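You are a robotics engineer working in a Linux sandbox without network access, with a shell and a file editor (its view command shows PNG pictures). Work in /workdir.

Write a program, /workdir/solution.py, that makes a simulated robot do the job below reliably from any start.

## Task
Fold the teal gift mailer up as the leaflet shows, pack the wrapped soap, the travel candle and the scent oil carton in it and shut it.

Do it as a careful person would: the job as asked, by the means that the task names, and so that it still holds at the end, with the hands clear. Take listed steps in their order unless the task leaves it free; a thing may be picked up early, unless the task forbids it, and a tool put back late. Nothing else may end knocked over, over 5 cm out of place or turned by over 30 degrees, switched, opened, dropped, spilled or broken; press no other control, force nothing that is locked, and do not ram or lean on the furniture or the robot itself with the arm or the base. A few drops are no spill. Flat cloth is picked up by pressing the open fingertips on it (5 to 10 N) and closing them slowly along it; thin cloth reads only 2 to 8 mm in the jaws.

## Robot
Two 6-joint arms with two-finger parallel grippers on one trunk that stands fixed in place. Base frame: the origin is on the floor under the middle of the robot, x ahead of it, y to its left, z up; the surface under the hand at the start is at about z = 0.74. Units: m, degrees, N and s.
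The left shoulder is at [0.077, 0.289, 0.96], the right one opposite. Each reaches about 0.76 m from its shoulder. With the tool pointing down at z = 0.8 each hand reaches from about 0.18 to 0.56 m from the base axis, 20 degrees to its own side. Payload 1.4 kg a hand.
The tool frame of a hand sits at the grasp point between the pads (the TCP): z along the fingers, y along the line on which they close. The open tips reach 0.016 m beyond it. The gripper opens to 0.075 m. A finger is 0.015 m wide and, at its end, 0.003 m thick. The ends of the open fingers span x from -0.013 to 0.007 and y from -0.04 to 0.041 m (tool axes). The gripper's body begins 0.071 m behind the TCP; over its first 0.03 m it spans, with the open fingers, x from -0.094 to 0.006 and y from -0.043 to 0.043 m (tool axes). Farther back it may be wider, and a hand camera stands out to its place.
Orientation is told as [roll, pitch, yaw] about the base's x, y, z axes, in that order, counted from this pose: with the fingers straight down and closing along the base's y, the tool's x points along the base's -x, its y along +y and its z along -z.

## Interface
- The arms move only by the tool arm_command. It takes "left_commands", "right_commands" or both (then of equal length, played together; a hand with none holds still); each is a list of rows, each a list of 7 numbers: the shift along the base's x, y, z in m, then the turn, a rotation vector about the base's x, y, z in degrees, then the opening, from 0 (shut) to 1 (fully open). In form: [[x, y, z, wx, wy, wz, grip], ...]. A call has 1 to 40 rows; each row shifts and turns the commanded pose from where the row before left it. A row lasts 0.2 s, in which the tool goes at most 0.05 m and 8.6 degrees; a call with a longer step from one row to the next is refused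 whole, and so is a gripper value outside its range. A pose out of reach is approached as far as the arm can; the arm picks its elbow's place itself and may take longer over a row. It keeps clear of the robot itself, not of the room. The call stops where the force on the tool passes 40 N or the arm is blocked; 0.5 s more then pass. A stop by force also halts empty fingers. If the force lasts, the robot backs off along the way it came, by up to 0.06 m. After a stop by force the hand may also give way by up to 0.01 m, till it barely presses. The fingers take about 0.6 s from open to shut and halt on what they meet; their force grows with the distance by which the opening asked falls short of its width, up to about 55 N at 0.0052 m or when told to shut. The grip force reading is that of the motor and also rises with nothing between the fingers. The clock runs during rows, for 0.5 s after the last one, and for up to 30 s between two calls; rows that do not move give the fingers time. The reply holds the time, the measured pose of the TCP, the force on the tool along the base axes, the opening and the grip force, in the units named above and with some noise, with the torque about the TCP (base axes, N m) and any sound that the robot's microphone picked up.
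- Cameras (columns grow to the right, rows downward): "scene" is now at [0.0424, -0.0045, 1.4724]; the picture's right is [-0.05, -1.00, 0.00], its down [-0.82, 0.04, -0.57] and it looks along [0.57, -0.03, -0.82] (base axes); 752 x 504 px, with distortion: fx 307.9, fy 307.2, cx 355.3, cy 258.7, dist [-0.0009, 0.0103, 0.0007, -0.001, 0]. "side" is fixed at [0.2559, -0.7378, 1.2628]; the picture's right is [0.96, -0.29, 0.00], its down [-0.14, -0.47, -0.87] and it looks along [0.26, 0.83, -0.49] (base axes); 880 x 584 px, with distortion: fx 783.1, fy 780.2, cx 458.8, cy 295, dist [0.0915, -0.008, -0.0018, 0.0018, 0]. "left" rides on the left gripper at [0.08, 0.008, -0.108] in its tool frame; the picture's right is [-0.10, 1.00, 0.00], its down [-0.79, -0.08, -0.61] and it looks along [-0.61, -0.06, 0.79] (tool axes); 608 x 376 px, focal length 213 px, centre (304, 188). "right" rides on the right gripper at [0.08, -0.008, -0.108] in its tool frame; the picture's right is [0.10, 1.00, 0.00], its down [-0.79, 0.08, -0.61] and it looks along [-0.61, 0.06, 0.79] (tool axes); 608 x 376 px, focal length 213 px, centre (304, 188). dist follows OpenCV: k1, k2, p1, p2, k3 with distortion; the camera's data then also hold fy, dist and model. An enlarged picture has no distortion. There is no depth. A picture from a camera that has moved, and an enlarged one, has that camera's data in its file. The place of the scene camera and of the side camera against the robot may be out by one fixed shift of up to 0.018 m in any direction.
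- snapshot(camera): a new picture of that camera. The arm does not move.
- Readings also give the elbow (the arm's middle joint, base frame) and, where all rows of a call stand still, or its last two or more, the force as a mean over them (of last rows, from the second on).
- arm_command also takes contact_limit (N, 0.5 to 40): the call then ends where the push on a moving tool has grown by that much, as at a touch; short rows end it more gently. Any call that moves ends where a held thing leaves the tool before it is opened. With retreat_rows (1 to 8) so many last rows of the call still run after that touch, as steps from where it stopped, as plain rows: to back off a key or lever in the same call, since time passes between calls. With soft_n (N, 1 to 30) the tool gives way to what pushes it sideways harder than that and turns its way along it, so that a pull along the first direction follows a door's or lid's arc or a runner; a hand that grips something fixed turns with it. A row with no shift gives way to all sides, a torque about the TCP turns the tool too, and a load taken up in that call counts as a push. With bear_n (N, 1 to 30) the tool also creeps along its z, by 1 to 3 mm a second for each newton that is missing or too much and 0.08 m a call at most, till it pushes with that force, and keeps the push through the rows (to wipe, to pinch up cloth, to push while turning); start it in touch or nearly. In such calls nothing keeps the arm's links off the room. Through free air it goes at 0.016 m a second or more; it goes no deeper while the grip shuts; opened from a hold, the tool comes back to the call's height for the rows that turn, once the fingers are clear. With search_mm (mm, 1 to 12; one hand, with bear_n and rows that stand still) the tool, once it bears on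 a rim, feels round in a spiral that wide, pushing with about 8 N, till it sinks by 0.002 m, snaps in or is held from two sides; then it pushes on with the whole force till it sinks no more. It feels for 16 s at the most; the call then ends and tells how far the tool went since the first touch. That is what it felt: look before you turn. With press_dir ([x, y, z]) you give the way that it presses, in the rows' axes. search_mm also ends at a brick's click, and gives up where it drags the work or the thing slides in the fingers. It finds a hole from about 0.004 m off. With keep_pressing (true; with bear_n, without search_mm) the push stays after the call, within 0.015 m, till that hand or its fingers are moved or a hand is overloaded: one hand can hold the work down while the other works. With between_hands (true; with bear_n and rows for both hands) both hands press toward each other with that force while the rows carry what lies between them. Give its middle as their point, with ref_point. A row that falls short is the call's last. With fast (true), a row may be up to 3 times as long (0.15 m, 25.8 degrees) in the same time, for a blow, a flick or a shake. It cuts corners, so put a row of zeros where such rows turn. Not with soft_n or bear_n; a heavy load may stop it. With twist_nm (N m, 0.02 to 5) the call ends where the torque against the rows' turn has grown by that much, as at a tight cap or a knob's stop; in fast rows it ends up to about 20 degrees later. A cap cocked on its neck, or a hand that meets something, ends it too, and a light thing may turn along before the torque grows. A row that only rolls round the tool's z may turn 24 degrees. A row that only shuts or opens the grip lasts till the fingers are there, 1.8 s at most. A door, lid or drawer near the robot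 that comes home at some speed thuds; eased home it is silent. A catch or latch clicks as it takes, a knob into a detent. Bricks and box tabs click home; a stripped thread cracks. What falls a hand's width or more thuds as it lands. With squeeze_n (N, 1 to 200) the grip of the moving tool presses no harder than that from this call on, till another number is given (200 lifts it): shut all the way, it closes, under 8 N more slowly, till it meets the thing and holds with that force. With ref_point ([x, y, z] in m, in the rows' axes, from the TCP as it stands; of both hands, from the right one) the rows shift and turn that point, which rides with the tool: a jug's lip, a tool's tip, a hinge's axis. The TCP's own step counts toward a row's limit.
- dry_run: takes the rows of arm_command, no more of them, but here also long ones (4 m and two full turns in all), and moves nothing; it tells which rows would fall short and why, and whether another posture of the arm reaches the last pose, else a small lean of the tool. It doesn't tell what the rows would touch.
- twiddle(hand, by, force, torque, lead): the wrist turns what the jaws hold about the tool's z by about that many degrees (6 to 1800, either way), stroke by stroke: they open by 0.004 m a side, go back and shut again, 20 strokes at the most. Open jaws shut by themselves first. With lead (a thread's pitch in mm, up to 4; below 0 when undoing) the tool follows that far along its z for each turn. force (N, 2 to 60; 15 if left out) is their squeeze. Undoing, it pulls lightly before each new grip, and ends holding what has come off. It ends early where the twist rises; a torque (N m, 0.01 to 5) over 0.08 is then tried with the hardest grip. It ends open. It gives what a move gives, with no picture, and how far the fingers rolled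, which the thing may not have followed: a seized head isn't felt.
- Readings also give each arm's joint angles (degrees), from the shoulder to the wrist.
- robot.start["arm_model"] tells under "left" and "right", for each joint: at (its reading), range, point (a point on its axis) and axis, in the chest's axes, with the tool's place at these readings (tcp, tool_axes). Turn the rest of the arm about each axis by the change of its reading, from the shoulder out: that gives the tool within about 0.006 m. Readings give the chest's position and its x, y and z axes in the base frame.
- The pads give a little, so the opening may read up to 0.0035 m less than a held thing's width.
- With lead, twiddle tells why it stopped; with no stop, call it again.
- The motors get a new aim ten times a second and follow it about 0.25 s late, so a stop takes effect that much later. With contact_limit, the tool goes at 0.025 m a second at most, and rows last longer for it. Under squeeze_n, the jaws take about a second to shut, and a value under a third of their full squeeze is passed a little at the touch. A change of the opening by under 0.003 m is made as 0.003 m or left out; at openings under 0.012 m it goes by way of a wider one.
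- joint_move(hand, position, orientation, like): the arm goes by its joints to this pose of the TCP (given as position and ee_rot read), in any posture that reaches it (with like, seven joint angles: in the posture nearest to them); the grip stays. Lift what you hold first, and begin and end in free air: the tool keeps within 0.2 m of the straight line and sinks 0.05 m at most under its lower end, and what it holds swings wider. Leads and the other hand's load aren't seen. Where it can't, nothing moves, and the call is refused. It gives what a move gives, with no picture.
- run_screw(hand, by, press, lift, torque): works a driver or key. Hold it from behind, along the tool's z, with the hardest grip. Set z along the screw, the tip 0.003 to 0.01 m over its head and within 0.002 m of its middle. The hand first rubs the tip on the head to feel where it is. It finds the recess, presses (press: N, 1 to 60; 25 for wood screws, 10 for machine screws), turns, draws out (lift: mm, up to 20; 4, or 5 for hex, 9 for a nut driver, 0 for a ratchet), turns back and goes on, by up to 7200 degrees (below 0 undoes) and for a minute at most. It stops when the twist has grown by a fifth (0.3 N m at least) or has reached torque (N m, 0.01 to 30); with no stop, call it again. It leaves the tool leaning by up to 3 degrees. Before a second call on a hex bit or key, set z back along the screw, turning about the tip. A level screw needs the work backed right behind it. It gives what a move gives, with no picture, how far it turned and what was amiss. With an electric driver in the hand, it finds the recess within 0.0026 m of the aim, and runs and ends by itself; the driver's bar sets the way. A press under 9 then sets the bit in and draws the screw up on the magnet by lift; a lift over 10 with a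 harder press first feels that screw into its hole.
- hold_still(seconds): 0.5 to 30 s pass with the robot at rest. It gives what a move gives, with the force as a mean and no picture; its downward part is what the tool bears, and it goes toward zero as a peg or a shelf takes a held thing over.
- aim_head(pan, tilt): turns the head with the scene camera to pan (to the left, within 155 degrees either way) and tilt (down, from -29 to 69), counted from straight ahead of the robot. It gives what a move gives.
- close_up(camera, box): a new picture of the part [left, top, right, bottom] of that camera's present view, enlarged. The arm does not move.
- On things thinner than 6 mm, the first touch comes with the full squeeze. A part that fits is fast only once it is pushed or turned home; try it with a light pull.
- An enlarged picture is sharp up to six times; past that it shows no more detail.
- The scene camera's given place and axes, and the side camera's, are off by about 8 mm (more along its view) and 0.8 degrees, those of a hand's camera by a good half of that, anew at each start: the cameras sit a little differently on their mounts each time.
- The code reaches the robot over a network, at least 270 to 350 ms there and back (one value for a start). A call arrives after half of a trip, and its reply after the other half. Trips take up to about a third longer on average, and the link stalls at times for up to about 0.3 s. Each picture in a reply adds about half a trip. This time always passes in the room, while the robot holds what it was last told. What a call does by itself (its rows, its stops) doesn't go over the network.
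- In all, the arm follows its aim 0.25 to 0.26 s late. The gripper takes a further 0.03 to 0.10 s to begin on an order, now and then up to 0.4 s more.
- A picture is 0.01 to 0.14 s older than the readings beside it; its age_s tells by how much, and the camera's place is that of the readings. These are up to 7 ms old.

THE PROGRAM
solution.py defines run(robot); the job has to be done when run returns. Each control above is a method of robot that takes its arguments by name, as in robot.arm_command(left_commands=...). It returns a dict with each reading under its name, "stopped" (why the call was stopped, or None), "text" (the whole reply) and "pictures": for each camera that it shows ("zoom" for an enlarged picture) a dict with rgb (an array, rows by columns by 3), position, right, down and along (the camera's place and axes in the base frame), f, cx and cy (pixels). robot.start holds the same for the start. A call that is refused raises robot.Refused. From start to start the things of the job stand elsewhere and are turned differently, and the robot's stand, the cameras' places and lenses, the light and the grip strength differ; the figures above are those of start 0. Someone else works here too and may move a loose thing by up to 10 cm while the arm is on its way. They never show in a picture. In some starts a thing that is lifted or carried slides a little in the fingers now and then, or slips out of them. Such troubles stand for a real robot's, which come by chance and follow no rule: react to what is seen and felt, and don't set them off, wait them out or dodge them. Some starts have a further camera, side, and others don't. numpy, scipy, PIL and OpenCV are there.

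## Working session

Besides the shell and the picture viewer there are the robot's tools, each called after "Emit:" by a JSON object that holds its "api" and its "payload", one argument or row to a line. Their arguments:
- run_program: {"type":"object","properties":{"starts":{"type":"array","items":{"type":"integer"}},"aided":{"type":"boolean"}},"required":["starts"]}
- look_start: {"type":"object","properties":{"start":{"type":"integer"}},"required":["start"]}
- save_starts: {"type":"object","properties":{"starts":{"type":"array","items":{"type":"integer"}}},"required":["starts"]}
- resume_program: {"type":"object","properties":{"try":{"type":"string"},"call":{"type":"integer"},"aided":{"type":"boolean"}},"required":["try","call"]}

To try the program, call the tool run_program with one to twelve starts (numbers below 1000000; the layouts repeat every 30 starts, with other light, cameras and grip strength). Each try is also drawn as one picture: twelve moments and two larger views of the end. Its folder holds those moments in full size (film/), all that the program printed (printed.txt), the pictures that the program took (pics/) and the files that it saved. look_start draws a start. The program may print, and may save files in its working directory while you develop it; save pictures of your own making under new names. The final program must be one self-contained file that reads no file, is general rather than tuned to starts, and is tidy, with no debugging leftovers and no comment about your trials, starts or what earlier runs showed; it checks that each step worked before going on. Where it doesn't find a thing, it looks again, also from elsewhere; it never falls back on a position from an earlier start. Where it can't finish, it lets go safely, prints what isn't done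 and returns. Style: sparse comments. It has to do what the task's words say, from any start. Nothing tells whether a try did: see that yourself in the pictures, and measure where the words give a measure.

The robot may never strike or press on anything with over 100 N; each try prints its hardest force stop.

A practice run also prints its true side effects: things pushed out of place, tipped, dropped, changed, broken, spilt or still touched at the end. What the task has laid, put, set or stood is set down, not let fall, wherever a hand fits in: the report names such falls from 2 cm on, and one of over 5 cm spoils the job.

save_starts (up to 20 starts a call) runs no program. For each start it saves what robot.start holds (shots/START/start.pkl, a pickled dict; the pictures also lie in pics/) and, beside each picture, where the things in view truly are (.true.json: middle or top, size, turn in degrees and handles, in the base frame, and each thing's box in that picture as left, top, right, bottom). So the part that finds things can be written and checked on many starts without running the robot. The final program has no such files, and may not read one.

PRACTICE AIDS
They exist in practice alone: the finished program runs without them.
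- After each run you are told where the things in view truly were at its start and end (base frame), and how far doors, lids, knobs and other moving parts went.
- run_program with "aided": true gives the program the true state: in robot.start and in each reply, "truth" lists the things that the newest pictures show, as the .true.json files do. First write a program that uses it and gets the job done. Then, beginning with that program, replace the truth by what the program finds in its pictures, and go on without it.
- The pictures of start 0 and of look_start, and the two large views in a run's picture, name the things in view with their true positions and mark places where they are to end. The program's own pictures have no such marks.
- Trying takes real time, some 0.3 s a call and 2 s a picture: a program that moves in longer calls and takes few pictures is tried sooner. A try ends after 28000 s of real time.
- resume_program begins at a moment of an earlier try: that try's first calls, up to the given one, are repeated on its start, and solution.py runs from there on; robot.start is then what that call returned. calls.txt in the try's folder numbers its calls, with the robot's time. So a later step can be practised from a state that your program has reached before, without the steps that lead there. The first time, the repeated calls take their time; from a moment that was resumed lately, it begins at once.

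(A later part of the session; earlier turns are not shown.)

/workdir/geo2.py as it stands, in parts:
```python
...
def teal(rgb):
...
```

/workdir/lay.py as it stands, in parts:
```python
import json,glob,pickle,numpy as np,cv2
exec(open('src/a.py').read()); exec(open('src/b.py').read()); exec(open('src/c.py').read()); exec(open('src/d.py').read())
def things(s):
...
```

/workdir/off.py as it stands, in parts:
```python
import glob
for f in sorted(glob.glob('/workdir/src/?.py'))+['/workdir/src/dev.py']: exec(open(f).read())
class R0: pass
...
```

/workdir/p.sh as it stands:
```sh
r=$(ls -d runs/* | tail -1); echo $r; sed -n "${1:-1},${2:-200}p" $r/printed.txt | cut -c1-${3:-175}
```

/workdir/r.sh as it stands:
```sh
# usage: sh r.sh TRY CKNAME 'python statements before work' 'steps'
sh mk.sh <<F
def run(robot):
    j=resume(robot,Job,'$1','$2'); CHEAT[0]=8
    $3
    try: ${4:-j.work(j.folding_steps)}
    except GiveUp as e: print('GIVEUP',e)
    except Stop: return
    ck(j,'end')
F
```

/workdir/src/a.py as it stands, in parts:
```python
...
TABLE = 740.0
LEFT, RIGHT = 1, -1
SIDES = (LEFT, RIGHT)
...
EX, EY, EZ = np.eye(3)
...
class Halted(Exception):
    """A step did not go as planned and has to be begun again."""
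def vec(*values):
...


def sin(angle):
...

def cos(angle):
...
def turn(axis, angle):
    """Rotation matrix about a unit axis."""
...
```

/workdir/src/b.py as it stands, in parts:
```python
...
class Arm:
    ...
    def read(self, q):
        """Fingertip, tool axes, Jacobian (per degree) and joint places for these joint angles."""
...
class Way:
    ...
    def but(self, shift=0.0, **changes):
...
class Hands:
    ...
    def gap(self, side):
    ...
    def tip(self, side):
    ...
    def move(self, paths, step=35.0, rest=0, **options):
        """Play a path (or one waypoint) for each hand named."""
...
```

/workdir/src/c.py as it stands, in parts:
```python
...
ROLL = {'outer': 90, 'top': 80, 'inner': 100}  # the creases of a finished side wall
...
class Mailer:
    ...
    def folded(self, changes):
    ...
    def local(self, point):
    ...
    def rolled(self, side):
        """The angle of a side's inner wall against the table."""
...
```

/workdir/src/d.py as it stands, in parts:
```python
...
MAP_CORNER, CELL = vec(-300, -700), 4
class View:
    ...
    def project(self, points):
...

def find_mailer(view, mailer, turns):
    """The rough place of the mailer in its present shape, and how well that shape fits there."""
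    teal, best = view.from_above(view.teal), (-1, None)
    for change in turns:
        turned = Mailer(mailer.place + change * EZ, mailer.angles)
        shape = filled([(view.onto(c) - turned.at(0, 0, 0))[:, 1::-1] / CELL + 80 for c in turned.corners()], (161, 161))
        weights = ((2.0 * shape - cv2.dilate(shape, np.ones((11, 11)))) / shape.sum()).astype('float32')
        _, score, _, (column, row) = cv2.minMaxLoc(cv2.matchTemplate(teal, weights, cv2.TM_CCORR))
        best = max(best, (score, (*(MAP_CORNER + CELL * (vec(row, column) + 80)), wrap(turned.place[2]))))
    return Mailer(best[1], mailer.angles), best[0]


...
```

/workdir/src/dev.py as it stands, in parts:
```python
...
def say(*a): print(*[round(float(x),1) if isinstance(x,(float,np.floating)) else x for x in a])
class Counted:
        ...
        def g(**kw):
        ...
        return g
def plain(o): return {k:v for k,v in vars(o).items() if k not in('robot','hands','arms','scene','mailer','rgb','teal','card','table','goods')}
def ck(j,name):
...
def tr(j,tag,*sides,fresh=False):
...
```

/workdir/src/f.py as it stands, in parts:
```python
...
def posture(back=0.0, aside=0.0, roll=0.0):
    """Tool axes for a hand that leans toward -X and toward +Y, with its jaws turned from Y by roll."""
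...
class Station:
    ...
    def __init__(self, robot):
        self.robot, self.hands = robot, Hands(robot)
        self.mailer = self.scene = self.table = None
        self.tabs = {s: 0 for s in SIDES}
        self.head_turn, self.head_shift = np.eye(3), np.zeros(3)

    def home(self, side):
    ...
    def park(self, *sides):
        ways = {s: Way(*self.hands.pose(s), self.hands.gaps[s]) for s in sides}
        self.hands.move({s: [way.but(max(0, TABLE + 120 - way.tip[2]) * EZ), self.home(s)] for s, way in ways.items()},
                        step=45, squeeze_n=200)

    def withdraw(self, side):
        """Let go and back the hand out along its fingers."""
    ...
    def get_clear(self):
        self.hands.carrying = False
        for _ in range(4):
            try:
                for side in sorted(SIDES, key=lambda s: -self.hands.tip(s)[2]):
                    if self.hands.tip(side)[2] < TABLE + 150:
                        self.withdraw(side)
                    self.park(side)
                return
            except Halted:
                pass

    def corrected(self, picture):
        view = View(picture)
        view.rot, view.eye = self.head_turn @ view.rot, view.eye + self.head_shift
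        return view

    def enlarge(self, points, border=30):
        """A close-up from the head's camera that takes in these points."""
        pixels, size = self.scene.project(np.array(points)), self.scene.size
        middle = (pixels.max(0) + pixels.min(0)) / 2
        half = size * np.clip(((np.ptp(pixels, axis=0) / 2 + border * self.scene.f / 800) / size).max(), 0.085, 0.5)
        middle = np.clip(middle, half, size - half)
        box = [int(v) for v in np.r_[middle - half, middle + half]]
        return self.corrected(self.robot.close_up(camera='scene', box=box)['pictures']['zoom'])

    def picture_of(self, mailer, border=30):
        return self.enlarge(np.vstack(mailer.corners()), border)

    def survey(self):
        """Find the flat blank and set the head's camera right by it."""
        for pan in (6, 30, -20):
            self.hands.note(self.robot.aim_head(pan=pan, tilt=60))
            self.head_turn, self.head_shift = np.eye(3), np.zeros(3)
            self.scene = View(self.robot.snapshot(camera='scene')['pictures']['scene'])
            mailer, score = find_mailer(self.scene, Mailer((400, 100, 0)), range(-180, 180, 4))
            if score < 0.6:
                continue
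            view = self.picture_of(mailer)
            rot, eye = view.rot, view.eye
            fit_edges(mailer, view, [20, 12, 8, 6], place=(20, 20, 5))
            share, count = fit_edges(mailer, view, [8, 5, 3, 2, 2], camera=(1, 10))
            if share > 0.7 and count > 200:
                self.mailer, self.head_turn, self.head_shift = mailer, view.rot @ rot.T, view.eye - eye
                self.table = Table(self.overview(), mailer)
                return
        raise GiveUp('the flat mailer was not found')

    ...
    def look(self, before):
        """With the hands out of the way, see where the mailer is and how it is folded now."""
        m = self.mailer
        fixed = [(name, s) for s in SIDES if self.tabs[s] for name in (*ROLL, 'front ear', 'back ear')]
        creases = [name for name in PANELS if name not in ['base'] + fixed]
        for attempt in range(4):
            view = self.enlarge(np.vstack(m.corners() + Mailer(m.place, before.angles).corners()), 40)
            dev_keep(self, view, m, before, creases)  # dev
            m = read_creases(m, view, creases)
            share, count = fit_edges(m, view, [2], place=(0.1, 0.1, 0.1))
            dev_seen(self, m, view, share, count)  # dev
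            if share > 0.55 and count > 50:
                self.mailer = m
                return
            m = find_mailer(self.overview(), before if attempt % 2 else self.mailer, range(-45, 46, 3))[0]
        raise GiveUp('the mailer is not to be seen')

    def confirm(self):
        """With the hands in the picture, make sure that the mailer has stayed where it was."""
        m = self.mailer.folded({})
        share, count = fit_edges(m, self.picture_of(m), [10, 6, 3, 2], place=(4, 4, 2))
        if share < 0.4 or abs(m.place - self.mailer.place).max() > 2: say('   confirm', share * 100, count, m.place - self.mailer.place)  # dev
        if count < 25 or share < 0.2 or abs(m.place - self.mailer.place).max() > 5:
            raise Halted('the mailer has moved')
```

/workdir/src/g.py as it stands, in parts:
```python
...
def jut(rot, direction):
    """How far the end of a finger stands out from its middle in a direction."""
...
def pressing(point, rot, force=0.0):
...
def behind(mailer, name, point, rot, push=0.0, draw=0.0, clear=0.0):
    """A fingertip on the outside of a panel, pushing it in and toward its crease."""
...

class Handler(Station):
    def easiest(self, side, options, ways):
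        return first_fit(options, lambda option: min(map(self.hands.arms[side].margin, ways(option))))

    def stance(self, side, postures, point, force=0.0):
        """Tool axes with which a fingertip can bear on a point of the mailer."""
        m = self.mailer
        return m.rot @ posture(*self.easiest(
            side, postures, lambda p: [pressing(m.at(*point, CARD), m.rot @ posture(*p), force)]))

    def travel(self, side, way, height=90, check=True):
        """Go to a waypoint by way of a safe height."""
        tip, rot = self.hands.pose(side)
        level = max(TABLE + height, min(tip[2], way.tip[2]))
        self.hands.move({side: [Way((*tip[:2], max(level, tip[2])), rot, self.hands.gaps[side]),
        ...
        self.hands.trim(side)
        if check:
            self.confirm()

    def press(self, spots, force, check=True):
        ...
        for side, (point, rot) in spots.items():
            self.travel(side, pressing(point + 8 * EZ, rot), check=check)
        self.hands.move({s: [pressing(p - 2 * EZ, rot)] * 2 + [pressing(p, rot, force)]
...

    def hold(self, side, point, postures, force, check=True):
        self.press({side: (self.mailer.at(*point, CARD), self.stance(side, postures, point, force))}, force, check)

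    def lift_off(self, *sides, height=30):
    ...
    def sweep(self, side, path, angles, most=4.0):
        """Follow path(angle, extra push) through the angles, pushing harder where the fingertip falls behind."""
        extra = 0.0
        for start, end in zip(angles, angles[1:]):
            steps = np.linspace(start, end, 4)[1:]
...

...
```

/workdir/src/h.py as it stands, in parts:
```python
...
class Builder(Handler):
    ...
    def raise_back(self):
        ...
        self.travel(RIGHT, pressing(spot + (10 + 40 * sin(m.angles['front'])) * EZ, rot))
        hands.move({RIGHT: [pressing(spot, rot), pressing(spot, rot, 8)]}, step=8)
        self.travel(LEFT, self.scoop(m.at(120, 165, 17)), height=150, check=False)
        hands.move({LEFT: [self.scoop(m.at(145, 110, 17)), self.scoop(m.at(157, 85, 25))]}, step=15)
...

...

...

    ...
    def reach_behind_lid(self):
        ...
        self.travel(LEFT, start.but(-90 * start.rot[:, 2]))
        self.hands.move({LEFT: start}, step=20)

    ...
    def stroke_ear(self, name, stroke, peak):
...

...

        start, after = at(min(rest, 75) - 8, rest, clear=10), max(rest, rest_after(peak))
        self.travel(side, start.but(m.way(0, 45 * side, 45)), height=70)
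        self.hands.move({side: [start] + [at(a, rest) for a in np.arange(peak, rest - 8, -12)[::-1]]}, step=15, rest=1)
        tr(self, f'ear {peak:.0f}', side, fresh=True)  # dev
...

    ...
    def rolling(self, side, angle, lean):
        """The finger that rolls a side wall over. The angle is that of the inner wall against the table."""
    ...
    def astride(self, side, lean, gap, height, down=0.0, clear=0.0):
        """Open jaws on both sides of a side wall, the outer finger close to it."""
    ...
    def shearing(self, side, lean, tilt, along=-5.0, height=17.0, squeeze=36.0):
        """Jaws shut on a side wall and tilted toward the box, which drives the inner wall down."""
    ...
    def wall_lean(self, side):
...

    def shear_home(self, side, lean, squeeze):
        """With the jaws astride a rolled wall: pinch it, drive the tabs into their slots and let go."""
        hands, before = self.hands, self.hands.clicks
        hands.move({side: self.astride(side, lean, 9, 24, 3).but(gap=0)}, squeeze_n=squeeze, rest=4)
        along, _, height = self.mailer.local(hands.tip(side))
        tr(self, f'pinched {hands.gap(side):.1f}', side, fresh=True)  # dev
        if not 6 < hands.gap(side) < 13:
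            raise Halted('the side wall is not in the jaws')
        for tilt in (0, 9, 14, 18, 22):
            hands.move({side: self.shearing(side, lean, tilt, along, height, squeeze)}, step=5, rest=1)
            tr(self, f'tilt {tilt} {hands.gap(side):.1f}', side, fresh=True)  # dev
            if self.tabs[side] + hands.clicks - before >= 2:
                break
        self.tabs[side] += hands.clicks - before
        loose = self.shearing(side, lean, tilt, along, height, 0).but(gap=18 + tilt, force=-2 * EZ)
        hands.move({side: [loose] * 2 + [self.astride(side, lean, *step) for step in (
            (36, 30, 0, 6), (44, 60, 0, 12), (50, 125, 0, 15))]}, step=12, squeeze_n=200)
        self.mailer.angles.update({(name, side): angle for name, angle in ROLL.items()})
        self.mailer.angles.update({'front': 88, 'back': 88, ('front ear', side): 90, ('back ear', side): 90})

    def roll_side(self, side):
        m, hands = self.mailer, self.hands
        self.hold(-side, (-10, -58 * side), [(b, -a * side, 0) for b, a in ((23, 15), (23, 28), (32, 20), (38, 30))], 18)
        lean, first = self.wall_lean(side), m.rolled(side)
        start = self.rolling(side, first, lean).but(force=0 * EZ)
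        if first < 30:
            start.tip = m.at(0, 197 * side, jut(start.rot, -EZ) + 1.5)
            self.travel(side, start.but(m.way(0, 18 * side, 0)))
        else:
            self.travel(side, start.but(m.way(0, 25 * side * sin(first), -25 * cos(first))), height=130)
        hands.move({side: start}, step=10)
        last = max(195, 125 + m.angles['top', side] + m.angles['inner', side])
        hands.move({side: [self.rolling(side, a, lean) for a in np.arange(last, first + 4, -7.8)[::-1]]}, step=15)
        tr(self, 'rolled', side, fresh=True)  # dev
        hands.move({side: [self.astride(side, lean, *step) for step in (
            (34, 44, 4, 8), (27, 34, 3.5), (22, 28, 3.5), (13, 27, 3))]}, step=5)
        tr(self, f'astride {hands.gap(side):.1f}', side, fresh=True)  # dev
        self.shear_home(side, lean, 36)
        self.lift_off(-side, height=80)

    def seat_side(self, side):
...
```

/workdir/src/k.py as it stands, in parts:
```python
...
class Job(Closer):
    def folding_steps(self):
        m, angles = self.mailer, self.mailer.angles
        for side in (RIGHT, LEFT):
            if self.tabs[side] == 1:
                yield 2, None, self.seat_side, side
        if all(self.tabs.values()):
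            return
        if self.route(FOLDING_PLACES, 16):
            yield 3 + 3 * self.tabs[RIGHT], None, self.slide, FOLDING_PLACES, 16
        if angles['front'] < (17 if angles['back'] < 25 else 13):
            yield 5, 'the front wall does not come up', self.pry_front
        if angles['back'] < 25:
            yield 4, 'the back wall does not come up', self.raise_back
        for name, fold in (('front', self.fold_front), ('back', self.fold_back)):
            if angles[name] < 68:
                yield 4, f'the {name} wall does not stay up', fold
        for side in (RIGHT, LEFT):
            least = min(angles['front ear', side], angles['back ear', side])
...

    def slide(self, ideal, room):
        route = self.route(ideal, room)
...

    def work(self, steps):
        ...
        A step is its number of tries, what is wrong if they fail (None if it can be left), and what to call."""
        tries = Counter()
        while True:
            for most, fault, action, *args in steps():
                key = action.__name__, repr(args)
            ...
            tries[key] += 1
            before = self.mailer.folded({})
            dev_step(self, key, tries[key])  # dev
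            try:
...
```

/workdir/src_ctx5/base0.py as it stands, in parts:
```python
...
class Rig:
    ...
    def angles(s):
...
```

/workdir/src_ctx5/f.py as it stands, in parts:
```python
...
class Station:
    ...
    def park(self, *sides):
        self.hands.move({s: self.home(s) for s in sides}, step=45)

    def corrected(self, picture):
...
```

```bash
cd /workdir; for r in 043 045; do echo == $r; cut -c1-200 runs/${r}_start0/printed.txt | head -40; done; grep -n "def roll_side" -A42 src_ctx5/*.py | cut -c1-170 | head -80
```

```text
== 043
drawn l:[ 1.  96.1 43.4] F[-1.4 -1.3 -6.5] R7 | front=92 back=86 Lfrea=78 Lbaea=71 Lwi=12 Rfrea=84 Rbaea=86 Rin=9 | [396. 164.   7.] 
look 152 [405.3 184.5   7.8] 0.5 200 | front=81 back=85 Lfrea=82 Lbaea=72 Lwi=12 Rfrea=84 Rbaea=86 Rin=9 | [ 9.3 20.5  0.8]
== ck squared call 152 t=383.2
   posture 1 (30, 15, 0) 24.2
  ! 154 arm_command None ["left hand out of reach, approached as far as the arm can: row 17 (row 17: the arm would meet the robot's body; short by 0.007 m and 1.0 degrees)"]
look 155 [404.4 184.8   7.9] 0.4 147 | front=81 back=85 Lfrea=82 Lbaea=72 Lwi=12 Rfrea=84 Rbaea=86 Rin=9 | [ 9.4 20.8  0.9]
rolled r:[ -1.4 -83.9  58.1] F[ 0.2 -1.  -4.4] R4 | front=81 back=84 Lfrea=82 Lbaea=72 Lwi=12 Rfrea=92 Rbaea=90 Rou=90 Rto=66 Rin=43 | [395. 166.   8.] 
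  ! 160 arm_command stopped in row 8 (right hand): the held thing left the tool; the commanded pose is now the measured one []
  ! 161 arm_command None ["left hand out of reach, approached as far as the arm can: row 20 (row 20: the arm would meet the robot's body; short by 0.004 m and 1.0 degrees)"]
astride 13.0 r:[ -3.9 -86.9  20.8] F[0. 0. 0.] R2 | front=82 back=84 Lfrea=82 Lbaea=72 Lwi=12 Rfrea=89 Rbaea=89 Rou=90 Rto=68 Rin=106 | [396. 167.   8.] 
pinched 8.6 r:[ -6.9 -89.5  16. ] F[-0.6 -0.9  0.1] R1 | front=82 back=84 Lfrea=82 Lbaea=72 Lwi=12 Rfrea=90 Rbaea=90 Rou=90 Rto=69 Rin=111 | [396. 166.   8.] 
stroked 8.6 l:[ 0.1 60.9  2.2] F[-0.1  0.   0.1] R12 r:[ -7.4 -88.4  17.3] F[  1.   -0.2 -19.1] R22 | front=82 back=84 Lfrea=82 Lbaea=72 Lwi=12 Rfrea=90 Rbaea=90 Rou=90 Rto=68 Rin=112 | [396. 166.   8
== ck pinched call 166 t=422.6
  ! 168 arm_command None ["left hand out of reach, approached as far as the arm can: row 2 (row 2: the arm would meet the robot's body; short by 0.028 m and 0.0 degrees)"]
  ! 169 arm_command None ["left hand out of reach, approached as far as the arm can: row 1 (row 1: the arm would meet the robot's body; short by 0.024 m and 2.0 degrees)"]
look 170 [398.9 182.9   8.9] 0.2 67 | front=81 back=83 Lfrea=82 Lbaea=72 Lwi=12 Rfrea=84 Rbaea=90 Rou=90 Rto=39 Rin=66 | [ 9.9 14.9  0.9]
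== ck rolledR call 170 t=431.6
== 045
[ -7.4 -88.4  17.3]
tilt 8 11.4 33.8 [-6.3  1.2 -0.7] r:[ -9.  -89.2  16. ] F[ -0.5  -5.9 -12.7] R19 | front=82 back=84 Lfrea=82 Lbaea=72 Lwi=12 Rfrea=90 Rbaea=90 Rou=90 Rto=77 Rin=104 | [396. 167.   8.] 
  ! 170 arm_command None ['heard: click, click', 'heard: click, click']
tilt 14 16.1 36.5 [-12.    1.3  -0.8] r:[ -8.8 -89.6  16.8] F[ -0.4  -5.7 -12.3] R19 | front=83 back=84 Lfrea=82 Lbaea=72 Lwi=12 Rfrea=90 Rbaea=90 Rou=90 Rto=80 Rin=100 | [396. 167.   8.] 
tilt 20 20.8 35.2 [-17.8   1.6  -1. ] r:[ -9.3 -91.9  16.4] F[ -0.4  -5.4 -11.6] R19 | front=83 back=84 Lfrea=82 Lbaea=72 Lwi=12 Rfrea=90 Rbaea=90 Rou=90 Rto=82 Rin=99 | [396. 167.   8.] HANDS 38
free r:[ -7.1 -74.2 119.2] F[-0.6  0.4  3.3] R6 | front=88 back=88 Lfrea=82 Lbaea=72 Lwi=12 Rfrea=90 Rbaea=90 Rou=90 Rto=80 Rin=99 | [396. 167.   8.] 
look 178 [405.5 193.1   8.4] 0.0 3 | front=88 back=88 lid=-2 Lfrea=80 Lbaea=72 Lwi=12 Rfrea=90 Rbaea=90 Rou=90 Rto=80 Rin=99 | [ 80.5 -34.9   4.4]
== ck caught call 178 t=443.7
   posture -1 (25, -15, 90) 56.0
15 r:[ -6.2 -83.9  44.2] F[ -0.8  -2.3 -10.3] R12 | front=88 back=88 Lfrea=80 Lbaea=72 Lwi=12 Rfrea=90 Rbaea=90 Rou=90 Rto=80 Rin=99 | [327. 232.   7.] 
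22 r:[ -3.5 -80.2  41.5] F[ -2.6  -3.5 -15.1] R18 | front=88 back=88 Lfrea=80 Lbaea=72 Lwi=12 Rfrea=90 Rbaea=90 Rou=90 Rto=80 Rin=99 Rwi=2 | [327. 232.   6.] 
28 r:[ -2.5 -80.1  38.6] F[ -3.6  -3.7 -20.1] R24 | front=88 back=88 Lfrea=80 Lbaea=72 Lwi=12 Rfrea=90 Rbaea=90 Rou=90 Rto=80 Rin=99 Rwi=2 | [328. 233.   6.] 
33 r:[ -1.5 -80.3  36.5] F[ -4.4  -4.  -24.2] R27 | front=88 back=88 Lfrea=80 Lbaea=72 Lwi=12 Rfrea=90 Rbaea=90 Rou=90 Rto=80 Rin=99 | [329. 234.   5.] 
look 191 [407.2 202.3   9.3] 0.0 3 | front=88 back=88 Lfrea=80 Lbaea=72 Lwi=10 Rfrea=90 Rbaea=90 Rou=90 Rto=80 Rin=99 | [ 71.2 -31.7   2.3]
== ck seated call 191 t=470.4
src_ctx5/h.py:148:    def roll_side(self, side):
src_ctx5/h.py-149-        m, hands = self.mailer, self.hands
src_ctx5/h.py-150-        self.hold(-side, (5, -58 * side), [(b, -15 * side, 0) for b in (30, 36, 42)], 20)
src_ctx5/h.py-151-        self.look()
src_ctx5/h.py-152-        first = m.angles['top', side] + m.angles['inner', side]
src_ctx5/h.py-153-
src_ctx5/h.py-154-        def astride(gap, height, down=0.0, clear=0.0, asked=None):
src_ctx5/h.py-155-            return Way(m.at(0, side * (94.6 + clear - gap / 2), height), m.rot @ posture(27),
src_ctx5/h.py-156-                       gap if asked is None else asked, -down * EZ)
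src_ctx5/h.py-157-
src_ctx5/h.py-158-        rot = self.rolling(side, first)[1].rot
src_ctx5/h.py-159-        start = Way(m.at(0, 215 * side, jut(rot, -EZ) + 1.5), rot)
src_ctx5/h.py-160-        self.travel(side, start)
src_ctx5/h.py-161-        hands.move({side: Way(start.tip - m.way(0, 18 * side, 0), rot)}, step=10)
src_ctx5/h.py-162-        hands.move({side: [self.rolling(side, a)[1] for a in np.linspace(first + 8, 195, 24)]}, step=15)
src_ctx5/h.py-163-        self.picture_of(m); tr(self, f'rolled', side)
src_ctx5/h.py-164-        hands.move({side: [astride(34, 44, 4, 8), astride(27, 34, 3.5), astride(22, 28, 3.5), astride(13, 27, 3)]}, step=5)
src_ctx5/h.py-165-        self.picture_of(m); tr(self, f'astride {hands.gap(side):.1f}', side)
src_ctx5/h.py-166-        hands.move({side: astride(9, 27, 3, asked=0)}, squeeze_n=7, rest=5)
src_ctx5/h.py-167-        self.picture_of(m); tr(self, f'pinched {hands.gap(side):.1f}', side)
src_ctx5/h.py-168-        hands.move({side: [astride(9, 24, 10, asked=0), astride(9, 18, 18, asked=0)]}, step=4, rest=2)
src_ctx5/h.py-169-        self.picture_of(m); tr(self, f'stroked {hands.gap(side):.1f}', *SIDES)
src_ctx5/h.py-170-        ck(self, 'pinched')
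src_ctx5/h.py-171-        hands.move({side: [astride(*step) for step in ((9, 18), (19, 18), (28, 24), (40, 36), (56, 60), (70, 135))]},
src_ctx5/h.py-172-                   step=10, squeeze_n=200)
src_ctx5/h.py-173-        self.lift_off(-side, height=70)
src_ctx5/h.py-174-
src_ctx5/h.py-175-    def seat_side(self, side):
src_ctx5/h.py-176-        """Press on the top of a rolled wall till its tabs click."""
src_ctx5/h.py-177-        point = self.mailer.at(3, 88.5 * side, 58)
src_ctx5/h.py-178-        rot = self.easiest(side, [(b, 15 * side, -90 * side) for b in (25, 32)], [(3, 88.5 * side, 58)])
src_ctx5/h.py-179-        self.press({side: (point, rot)}, 8)
src_ctx5/h.py-180-        for force in (15, 22, 28, 33):
src_ctx5/h.py-181-            self.hands.move({side: self.pressing(point, rot, -force * EZ)}, step=6, rest=2)
src_ctx5/h.py-182-            self.picture_of(self.mailer); tr(self, force, side)
src_ctx5/h.py-183-        self.lift_off(side)
```

```bash
cd /workdir
python3 - <<'E'
s=open('src/h.py').read()
old=s[s.index("    def shear_home"):]
new='''    def shear_home(self, side, lean, squeeze):
        """With the jaws astride a rolled wall: reach down, pinch it, drive the tabs into their slots and let go."""
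        m, hands, before = self.mailer, self.hands, self.hands.clicks
        for down in (5, 8, 11, 14):
            hands.move({side: self.astride(side, lean, 32, 20, down)}, step=6, rest=1)
            tr(self, f'down {down} {hands.gap(side):.1f}', side, fresh=True)  # dev
            if m.local(hands.tip(side))[2] < 24:
                break
        hands.move({side: [self.astride(side, lean, gap, 19, 3) for gap in (28, 24, 20, 16, 13)]}, step=6, rest=1)
        hands.move({side: self.astride(side, lean, 9, 19, 3).but(gap=0)}, squeeze_n=squeeze, rest=4)
        along, _, height = m.local(hands.tip(side))
        tr(self, f'pinched {hands.gap(side):.1f}', side, fresh=True)  # dev
        if not 6 < hands.gap(side) < 14:
            raise Halted('the side wall is not in the jaws')
        for tilt in (0, 9, 14, 18, 22):
            hands.move({side: self.shearing(side, lean, tilt, along, height, squeeze)}, step=5, rest=1)
            tr(self, f'tilt {tilt} {hands.gap(side):.1f}', side, fresh=True)  # dev
            if self.tabs[side] + hands.clicks - before >= 2:
                break
        self.tabs[side] += hands.clicks - before
        loose = self.shearing(side, lean, tilt, along, height, 0).but(gap=18 + tilt, force=-2 * EZ)
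        hands.move({side: [loose] * 2 + [self.astride(side, lean, *step) for step in (
            (36, 30, 0, 6), (44, 60, 0, 12), (50, 125, 0, 15))]}, step=12, squeeze_n=200)
        m.angles.update({(name, side): angle for name, angle in ROLL.items()})
        m.angles.update({'front': 88, 'back': 88, ('front ear', side): 90, ('back ear', side): 90})

    def roll_over(self, side, lean):
        """Get a fingertip under the pried edge and roll the side panel up and over."""
        m, first = self.mailer, self.mailer.rolled(side)
        start = self.rolling(side, first, lean).but(force=0 * EZ)
        if first < 30:
            start.tip = m.at(0, 197 * side, jut(start.rot, -EZ) + 1.5)
            self.travel(side, start.but(m.way(0, 18 * side, 0)))
        else:
            self.travel(side, start.but(m.way(0, 25 * side * sin(first), -25 * cos(first))), height=130)
        self.hands.move({side: start}, step=10)
        self.hands.move({side: [self.rolling(side, a, lean) for a in np.arange(195, first + 4, -7.8)[::-1]]}, step=15)

    def roll_again(self, side, lean):
        """Raise a curled side panel that has sprung back with the outer finger, and bend it in with the inner one."""
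        m, first = self.mailer, self.mailer.angles['outer', side]

        def at(wall, tilt, gap, down=0.0, clear=0.0):
            rot = m.rot @ turn(EX, -side * tilt) @ posture(lean * (1 - tilt / 100))
            way = behind(m.folded({('outer', side): wall}), ('outer', side), (0, 136 * side), rot, 2 * (not clear), 0, clear)
            return way.but(-side * gap / 2 * rot[:, 1], gap=gap, force=way.force - down * EZ)

        start = at(first, 47, 75, clear=10)
        self.travel(side, start.but(-60 * start.rot[:, 2]), height=150)
        self.hands.move({side: [start] + [at(a, 47, np.interp(a, (60, 90), (75, 62))) for a in np.linspace(first, 90, 5)]
                         + [at(90, 30, 50, 1), at(90, 15, 42, 3), at(90, 5, 38, 4)]}, step=10)

    def roll_side(self, side):
        m, lean = self.mailer, self.wall_lean(side)
        self.hold(-side, (-10, -58 * side), [(b, -a * side, 0) for b, a in ((23, 15), (23, 28), (32, 20), (38, 30))], 18)
        if m.angles['top', side] + m.angles['inner', side] < 65:
            self.roll_over(side, lean)
            tr(self, 'rolled', side, fresh=True)  # dev
            self.hands.move({side: self.astride(side, lean, 36, 44, 4, 8)}, step=5)
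        else:
            self.roll_again(side, lean)
        tr(self, 'bent', side, fresh=True)  # dev
        self.hands.move({side: self.astride(side, lean, 33, 33, 5, 1)}, step=5)
        self.shear_home(side, lean, 36)
        self.lift_off(-side, height=80)

    def seat_side(self, side):
        """Another go at the tabs of a wall that stands but has not clicked home."""
        lean = self.wall_lean(side)
        self.travel(side, self.astride(side, lean, 32, 80, 0, 10), height=110)
        self.hands.move({side: self.astride(side, lean, 32, 30, 0, 10)}, step=12)
        self.shear_home(side, lean, 55)
'''
s=s.replace(old,new)
s=s.replace("self.travel(side, start.but(m.way(0, 45 * side, 45)), height=70)","self.travel(side, start.but(m.way(0, 45 * side, 45)), height=70)")
open('src/h.py','w').write(s)

# confirm by picture difference, only until the step first folds something
s=open('src/f.py').read()
old=s[s.index("    def enlarge"):s.index("    def picture_of")]
s=s.replace(old,'''    def close_up(self, box):
        view = self.corrected(self.robot.close_up(camera='scene', box=box)['pictures']['zoom'])
        view.box = box
        return view

    def enlarge(self, points, border=30):
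        """A close-up from the head's camera that takes in these points."""
        pixels, size = self.scene.project(np.array(points)), self.scene.size
        middle = (pixels.max(0) + pixels.min(0)) / 2
        half = size * np.clip(((np.ptp(pixels, axis=0) / 2 + border * self.scene.f / 800) / size).max(), 0.085, 0.5)
        middle = np.clip(middle, half, size - half)
        return self.close_up([int(v) for v in np.r_[middle - half, middle + half]])

''')
s=s.replace("                self.mailer = m\n                return","                self.mailer, self.last_look = m, view\n                return")
s=s.replace("self.mailer = self.scene = self.table = None","self.mailer = self.scene = self.table = self.last_look = None")
old=s[s.index("    def confirm"):]
s=s.replace(old,'''    def confirm(self):
        """Make sure that no card has turned up where there was none at the last look."""
        view = self.close_up(self.last_look.box)
        scale = view.f / np.linalg.norm(self.mailer.at(0, 0, 0) - view.eye)
        known = cv2.dilate(self.last_look.teal.astype('uint8'), np.ones((int(8 * scale),) * 2))
        fresh = cv2.morphologyEx((view.teal > known).astype('uint8'), cv2.MORPH_OPEN, np.ones((3, 3)))
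        if fresh.sum() > 100 * scale ** 2: say('   confirm', fresh.sum() / scale ** 2)  # dev
        if fresh.sum() > 900 * scale ** 2:
            raise Halted('the mailer has moved')

''')
open('src/f.py','w').write(s)
s=open('src/g.py').read()
s=s.replace('''        if check:
            self.confirm()
''','''        if self.untouched:
            self.confirm()
''').replace(", check=True","").replace(", check=check","").replace("force, check)","force)")
s=s.replace('''        extra = 0.0
        for start''','''        extra, self.untouched = 0.0, False
        for start''')
s=s.replace("class Handler(Station):\n","class Handler(Station):\n    untouched = False  # nothing has been folded since the last look\n\n")
open('src/g.py','w').write(s)
s=open('src/h.py').read()
s=s.replace(", check=False","")
s=s.replace("        hands.move({RIGHT: [pressing(spot, rot), pressing","        self.untouched = False\n        hands.move({RIGHT: [pressing(spot, rot), pressing")
s=s.replace("        self.hands.move({side: [start] + [at(a, rest) for","        self.untouched = False\n        self.hands.move({side: [start] + [at(a, rest) for")
s=s.replace("        self.hands.move({LEFT: start}, step=20)","        self.untouched = False\n        self.hands.move({LEFT: start}, step=20)")
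open('src/h.py','w').write(s)
s=open('src/k.py').read()
old=s[s.index("        for side in (RIGHT, LEFT):\n            least"):s.index("    def slide(")]
s=s.replace(old,'''        for side in (RIGHT, LEFT):
            if self.tabs[side]:
                continue
            if m.rolled(side) > 250:
                yield 3, 'a side wall does not lock', self.seat_side, side
            least = min(angles['front ear', side], angles['back ear', side])
            if least < 82 and angles['outer', side] < 20:
                yield (2, None, self.fold_ears, side) if least > 70 else (5, 'an ear does not stay in', self.fold_ears, side)
            if min(angles['front'], angles['back']) < 81 and side == RIGHT:
                yield 2, None, self.square_walls
            if m.rolled(side) < 6:
                yield 4, 'a side wall does not come up', self.pry_side, side
            yield 5, 'a side wall does not lock', self.roll_side, side

''')
s=s.replace("            before = self.mailer.folded({})\n","            before, self.untouched = self.mailer.folded({}), True\n")
s=s.replace("        tries = Counter()\n","        tries = Counter()\n        self.look(self.mailer)\n")
open('src/k.py','w').write(s)
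s=open('src/dev.py').read()
s=s.replace("'table','goods')","'table','goods','last_look')"); open('src/dev.py','w').write(s)
E
ls runs/049_start3/*.pkl | tr '\n' ' '; sh r.sh 049_start3 roll_side-1 pass
```

```text
runs/049_start3/ck_end.pkl runs/049_start3/ck_fold_back1.pkl runs/049_start3/ck_fold_ears-1.pkl runs/049_start3/ck_fold_ears1.pkl runs/049_start3/ck_fold_ears2.pkl runs/049_start3/ck_fold_front1.pkl runs/049_start3/ck_pry_side-1.pkl runs/049_start3/ck_raise_back1.pkl runs/049_start3/ck_roll_side-1.pkl runs/049_start3/ck_roll_side-2.pkl runs/049_start3/ck_roll_side-3.pkl runs/049_start3/ck_roll_side-4.pkl runs/049_start3/ck_square_walls1.pkl runs/049_start3/look_074.pkl runs/049_start3/look_093.pkl runs/049_start3/look_112.pkl runs/049_start3/look_133.pkl runs/049_start3/look_154.pkl runs/049_start3/look_168.pkl runs/049_start3/look_176.pkl runs/049_start3/look_193.pkl runs/049_start3/look_201.pkl runs/049_start3/look_218.pkl runs/049_start3/look_235.pkl runs/049_start3/look_252.pkl built
```

Emit:
{"api": "resume_program", "payload": {
  "try": "049_start3",
  "call": 176,
  "aided": true
}}

```text
start 3: the program ran to its end; ended at 517 s after 41 calls; force stops 0; side effects: gift mailer is still touched; gift mailer right inner is still touched; picture: runs/050_start3/film.png
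truly, at the start (base frame, m): teal gift mailer middle [0.424, 0.196, 0.741], turned -98.0 degrees; wrapped soap middle [0.323, -0.21, 0.759], turned -77.0 degrees; teal gift mailer inside top [0.428, 0.195, 0.743], turned -98.0 degrees; travel candle middle [0.413, -0.198, 0.761], turned -80.0 degrees; scent oil carton middle [0.495, -0.176, 0.761], turned -85.0 degrees; teal gift mailer right front ear middle [0.33, 0.094, 0.741], turned to -0.0 degrees (shut 90.0, open 0.0); teal gift mailer right outer wall middle [0.408, 0.076, 0.741], turned to -0.0 degrees (shut 90.0, open 0.0); teal gift mailer right wall top middle [0.404, 0.045, 0.741], turned to 0.0 degrees (shut 90.0, open 0.0); teal gift mailer front wall middle [0.344, 0.207, 0.741], turned to 0.0 degrees (shut 90.0, open 0.0); teal gift mailer right inner wall middle [0.4, 0.015, 0.741], turned to 0.0 degrees (shut 90.0, open 0.0); teal gift mailer right back ear middle [0.489, 0.073, 0.741], turned to 0.0 degrees (shut 90.0, open 0.0); teal gift mailer back wall middle [0.505, 0.185, 0.741], turned to -0.0 degrees (shut 90.0, open 0.0); teal gift mailer left front ear middle [0.36, 0.319, 0.741], turned to -0.0 degrees (shut 90.0, open 0.0); teal gift mailer left outer wall middle [0.44, 0.316, 0.741], turned to -0.0 degrees (shut 90.0, open 0.0); teal gift mailer right lid wing middle [0.572, 0.073, 0.741], turned to 0.0 degrees (shut 90.0, open 0.0); teal gift mailer left wall top middle [0.444, 0.346, 0.741], turned to 0.0 degrees (shut 90.0, open 0.0)
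truly, at the end (base frame, m): teal gift mailer middle [0.412, 0.118, 0.741], turned -88.0 degrees; wrapped soap middle [0.323, -0.21, 0.759], turned -77.0 degrees; teal gift mailer inside top [0.416, 0.118, 0.743], turned -88.0 degrees; travel candle middle [0.413, -0.198, 0.761], turned -80.0 degrees; scent oil carton middle [0.495, -0.176, 0.761], turned -85.0 degrees; teal gift mailer right front ear middle [0.383, 0.026, 0.77], turned to 89.5 degrees (shut 90.0, open 0.0); teal gift mailer right outer wall middle [0.416, 0.024, 0.769], turned to 89.8 degrees (shut 90.0, open 0.0); teal gift mailer right inner wall middle [0.416, 0.031, 0.771], turned to 107.4 degrees (shut 90.0, open 0.0); teal gift mailer right wall top middle [0.416, 0.028, 0.798], turned to 72.7 degrees (shut 90.0, open 0.0); teal gift mailer left front ear middle [0.375, 0.211, 0.77], turned to 78.8 degrees (shut 90.0, open 0.0); teal gift mailer right back ear middle [0.448, 0.029, 0.769], turned to 89.5 degrees (shut 90.0, open 0.0); teal gift mailer left back ear middle [0.44, 0.209, 0.769], turned to 89.6 degrees (shut 90.0, open 0.0); teal gift mailer left outer wall middle [0.407, 0.239, 0.742], turned to 0.1 degrees (shut 90.0, open 0.0); teal gift mailer front wall middle [0.356, 0.115, 0.769], turned to 84.3 degrees (shut 90.0, open 0.0); teal gift mailer back wall middle [0.468, 0.12, 0.769], turned to 86.9 degrees (shut 90.0, open 0.0); teal gift mailer left wall top middle [0.406, 0.269, 0.742], turned to 0.4 degrees (shut 90.0, open 0.0)
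truly, parts that move: teal gift mailer right front ear turns from 90 (shut) to 0 (open) degrees: -0 at the start, -41.1 to 166.2 on the way, 89.5 at the end; teal gift mailer right outer wall turns from 90 (shut) to 0 (open) degrees: -0 at the start, -0.1 to 90.5 on the way, 89.8 at the end; teal gift mailer right wall top turns from 90 (shut) to 0 (open) degrees: 0 at the start, -0.5 to 95.9 on the way, 72.7 at the end; teal gift mailer front wall turns from 90 (shut) to 0 (open) degrees: 0 at the start, 0 to 150.5 on the way, 84.3 at the end; teal gift mailer right inner wall turns from 90 (shut) to 0 (open) degrees: 0 at the start, -0.3 to 110 on the way, 107.4 at the end; teal gift mailer right back ear turns from 90 (shut) to 0 (open) degrees: 0 at the start, -37.4 to 164.4 on the way, 89.5 at the end; teal gift mailer back wall turns from 90 (shut) to 0 (open) degrees: -0 at the start, -0 to 151.6 on the way, 86.9 at the end; teal gift mailer left front ear turns from 90 (shut) to 0 (open) degrees: -0 at the start, -41.1 to 172 on the way, 78.8 at the end
110 | [412. 118.   2.] 
  tilt 0 8.7 r:[ -6. -86.   9.] F[  0.5  -0.4 -16.8] |  | [412. 118.   2.] 
  tilt 9 10.8 r:[ -7. -85.  10.] F[ -0.1  -6.4 -13.4] | Rfrea=90 Rto=75 Rin=106 | [412. 118.   2.] 
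  tilt 14 14.7 r:[ -8. -87.  10.] F[  0.2  -6.4 -12.7] |  | [412. 118.   2.] 
  tilt 18 18.0 r:[ -8. -89.  12.] F[  0.5  -6.2 -12.6] |  | [412. 118.   2.] 
  tilt 22 21.3 r:[ -8. -90.  13.] F[  0.8  -5.9 -12.4] | Rbaea=90 Rto=73 Rin=107 | [412. 118.   2.] HANDS 40
  ! 205 arm_command None ['right hand out of reach, approached as far as the arm can: row 5 (row 5: the arm would meet the other arm; short by 0.004 m and 1.0 degrees)']
   HALTED row 5 (row 5: the arm would meet the other arm; short by 0.004 m and 1.0 degrees)
  ! 206 arm_command None ['right hand out of reach, approached as far as the arm can: row 1 (row 1: the arm would meet the other arm; short by 0.018 m and 3.0 degrees)']
  ! 207 arm_command None ['right hand out of reach, approached as far as the arm can: row 1 (row 1: the arm would meet the other arm; short by 0.018 m and 3.0 degrees)']
  ! 208 arm_command None ['right hand out of reach, approached as far as the arm can: row 1 (row 1: the arm would meet the other arm; short by 0.018 m and 3.0 degrees)']
  ! 209 arm_command None ['right hand out of reach, approached as far as the arm can: row 1 (row 1: the arm would meet the other arm; short by 0.018 m and 3.0 degrees)']
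  look 210 [410.9 135.3   2.8] 0.40/106 back=120 lid=0 Lfrea=-1 Lbaea=-6 Rou=90 Rto=80 Rin=100 Rwi=-6 | off [-1.1 17.3  0.8] back 120!=87 Lfrea -1!=79 Lbaea -6!=90 Rto 80!=73 Rin 100!=107
  look 212 [720.7  77.   44.2] 0.11/24 front=59 lid=35 tuck=102 Lfrea=-6 Lbaea=30 Lto=22 Lin=11 Lwi=4 Rbaea=101 Rou=-4 Rto=1 Rin=-3 Rwi=-1 | off [308.7 -41.   42.2] front 59!=84 back 118!=87 Lfrea -6!=79 Lbaea 30!=90 Lto 22!=0 Rbaea 101!=90 Rou -4!=90 Rto 1!=73 Rin -3!=107
  look 214 [736.1  80.7  46.6] 0.12/35 back=112 lid=12 tuck=-5 Lfrea=41 Lbaea=18 Lou=-4 Lin=6 Lwi=-6 Rfrea=-19 Rbaea=15 Rin=-7 Rwi=3 | off [324.1 -37.3  44.6] front 59!=84 back 112!=87 Lfrea 41!=79 Lbaea 18!=90 Lou -4!=0 Lto 22!=0 Rfrea -19!=90 Rbaea 15!=90 Rou -5!=90 Rto -0!=73 Rin -7!=107
  look 216 [720.1  80.8  44.9] 0.15/25 back=119 tuck=100 Lfrea=-6 Lbaea=30 Lou=1 Lto=11 Lin=27 Rfrea=6 Rbaea=102 Rto=-1 Rin=16 Rwi=8 | off [308.1 -37.2  42.9] front 59!=84 back 119!=87 Lfrea -6!=79 Lbaea 30!=90 Lto 11!=0 Rfrea 6!=90 Rbaea 102!=90 Rou -5!=90 Rto -1!=73 Rin 16!=107
GIVEUP the mailer is not to be seen
== end call 217 t=496
```

```bash
cd /workdir; sh p.sh 1 11 200
```

```text
runs/050_start3
  look 177 [409.  131.2   2.2] 0.74/274 front=83 back=86 lid=5 Lfrea=94 Lbaea=91 Lwi=11 Rfrea=89 Rbaea=89 Rto=-5 Rin=13 | off [-1.  17.2  0.2] lid 5!=1
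== roll_side-1 call 177 t=0
  rolled r:[  0. -85.  52.] F[-1.1 -1.2 -2.2] | front=84 back=87 lid=1 Lfrea=79 Lbaea=90 Lwi=11 Rfrea=89 Rbaea=89 Rou=88 Rto=82 Rin=36 | [412. 118.   3.] 
  bent r:[ -1. -78.  39.] F[-0.9 -1.4 -1.4] | Rto=94 Rin=42 | [412. 118.   3.] 
  down 5 33.0 r:[ -7. -78.   7.] F[-0.9 -1.3 -0.7] | front=85 Rou=89 Rto=96 Rin=62 | [412. 118.   3.] 
  ! 191 arm_command stopped in row 7 (right hand): the held thing left the tool; the commanded pose is now the measured one []
  pinched 8.7 r:[ -6. -87.   6.] F[-0.9 -1.5  1.7] | front=84 Rou=90 Rto=70 Rin=110 | [412. 118.   2.] 
  tilt 0 8.7 r:[ -6. -86.   9.] F[  0.5  -0.4 -16.8] |  | [412. 118.   2.] 
  tilt 9 10.8 r:[ -7. -85.  10.] F[ -0.1  -6.4 -13.4] | Rfrea=90 Rto=75 Rin=106 | [412. 118.   2.] 
  tilt 14 14.7 r:[ -8. -87.  10.] F[  0.2  -6.4 -12.7] |  | [412. 118.   2.] 
  tilt 18 18.0 r:[ -8. -89.  12.] F[  0.5  -6.2 -12.6] |  | [412. 118.   2.] 
```

```bash
cd /workdir; python3 - <<'E'
s=open('src/h.py').read()
old=s[s.index("        for down in (5, 8, 11, 14):"):s.index("        along, _, height")]
s=s.replace(old,'''        down = 1.0
        for _ in range(4):
            hands.move({side: self.astride(side, lean, 32, 21, down)}, step=6, rest=1)
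            tr(self, f'down {down:.1f} {hands.gap(side):.1f}', side, fresh=True)  # dev
            high = m.local(hands.tip(side))[2] - 21
            if abs(high) < 4:
                break
            down += 0.35 * high
        hands.move({side: [self.astride(side, lean, gap, 21, 1) for gap in (28, 24, 20, 16)]}, step=6)
        hands.move({side: self.astride(side, lean, 9, 21, 1).but(gap=0)}, squeeze_n=squeeze, rest=5)
''')
s=s.replace("        for tilt in (0, 9, 14, 18, 22):\n","""        if hands.tip(-side)[2] < TABLE + 50:
            self.park(-side)
        for tilt in (0, 9, 14, 18, 22):
""")
s=s.replace("        self.shear_home(side, lean, 36)\n        self.lift_off(-side, height=80)\n","        self.shear_home(side, lean, 36)\n")
s=s.replace("self.astride(side, lean, 36, 44, 4, 8)}","self.astride(side, lean, 36, 44, 2, 8)}").replace("self.astride(side, lean, 33, 33, 5, 1)}","self.astride(side, lean, 33, 33, 2, 1)}")
open('src/h.py','w').write(s)
s=open('src/f.py').read()
s=s.replace("                        step=45, squeeze_n=200)\n","                        step=45)\n")
old=s[s.index("        for _ in range(4):\n            try:\n                for side in sorted"):s.index("    def corrected")]
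s=s.replace(old,'''        waiting = sorted(SIDES, key=lambda s: -self.hands.tip(s)[2])
        for _ in range(8):
            side = waiting.pop(0)
            try:
                if self.hands.tip(side)[2] < TABLE + 150:
                    self.withdraw(side)
                self.park(side)
            except Halted:
                waiting.append(side)
            if not waiting:
                return

''')
s=s.replace("range(-180, 180, 4))","range(-180, 180, 4), 450)").replace("range(-45, 46, 3))","range(-45, 46, 3), 170)")
open('src/f.py','w').write(s)
s=open('src/d.py').read()
s=s.replace("def find_mailer(view, mailer, turns):","def find_mailer(view, mailer, turns, reach):")
s=s.replace("""(-1, None)
    for change in turns:""","""(-1, None)
    cells = MAP_CORNER + CELL * (np.indices(np.array(teal.shape) - 160).transpose(1, 2, 0) + 80)
    near = (np.linalg.norm(cells - mailer.place[:2], axis=2) < reach).astype('uint8')
    for change in turns:""")
s=s.replace("cv2.matchTemplate(teal, weights, cv2.TM_CCORR))","cv2.matchTemplate(teal, weights, cv2.TM_CCORR), near)").replace("*(MAP_CORNER + CELL * (vec(row, column) + 80)), wrap","*cells[row, column], wrap")
open('src/d.py','w').write(s)
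E
sh r.sh 049_start3 roll_side-1 pass
```

```text
built
```

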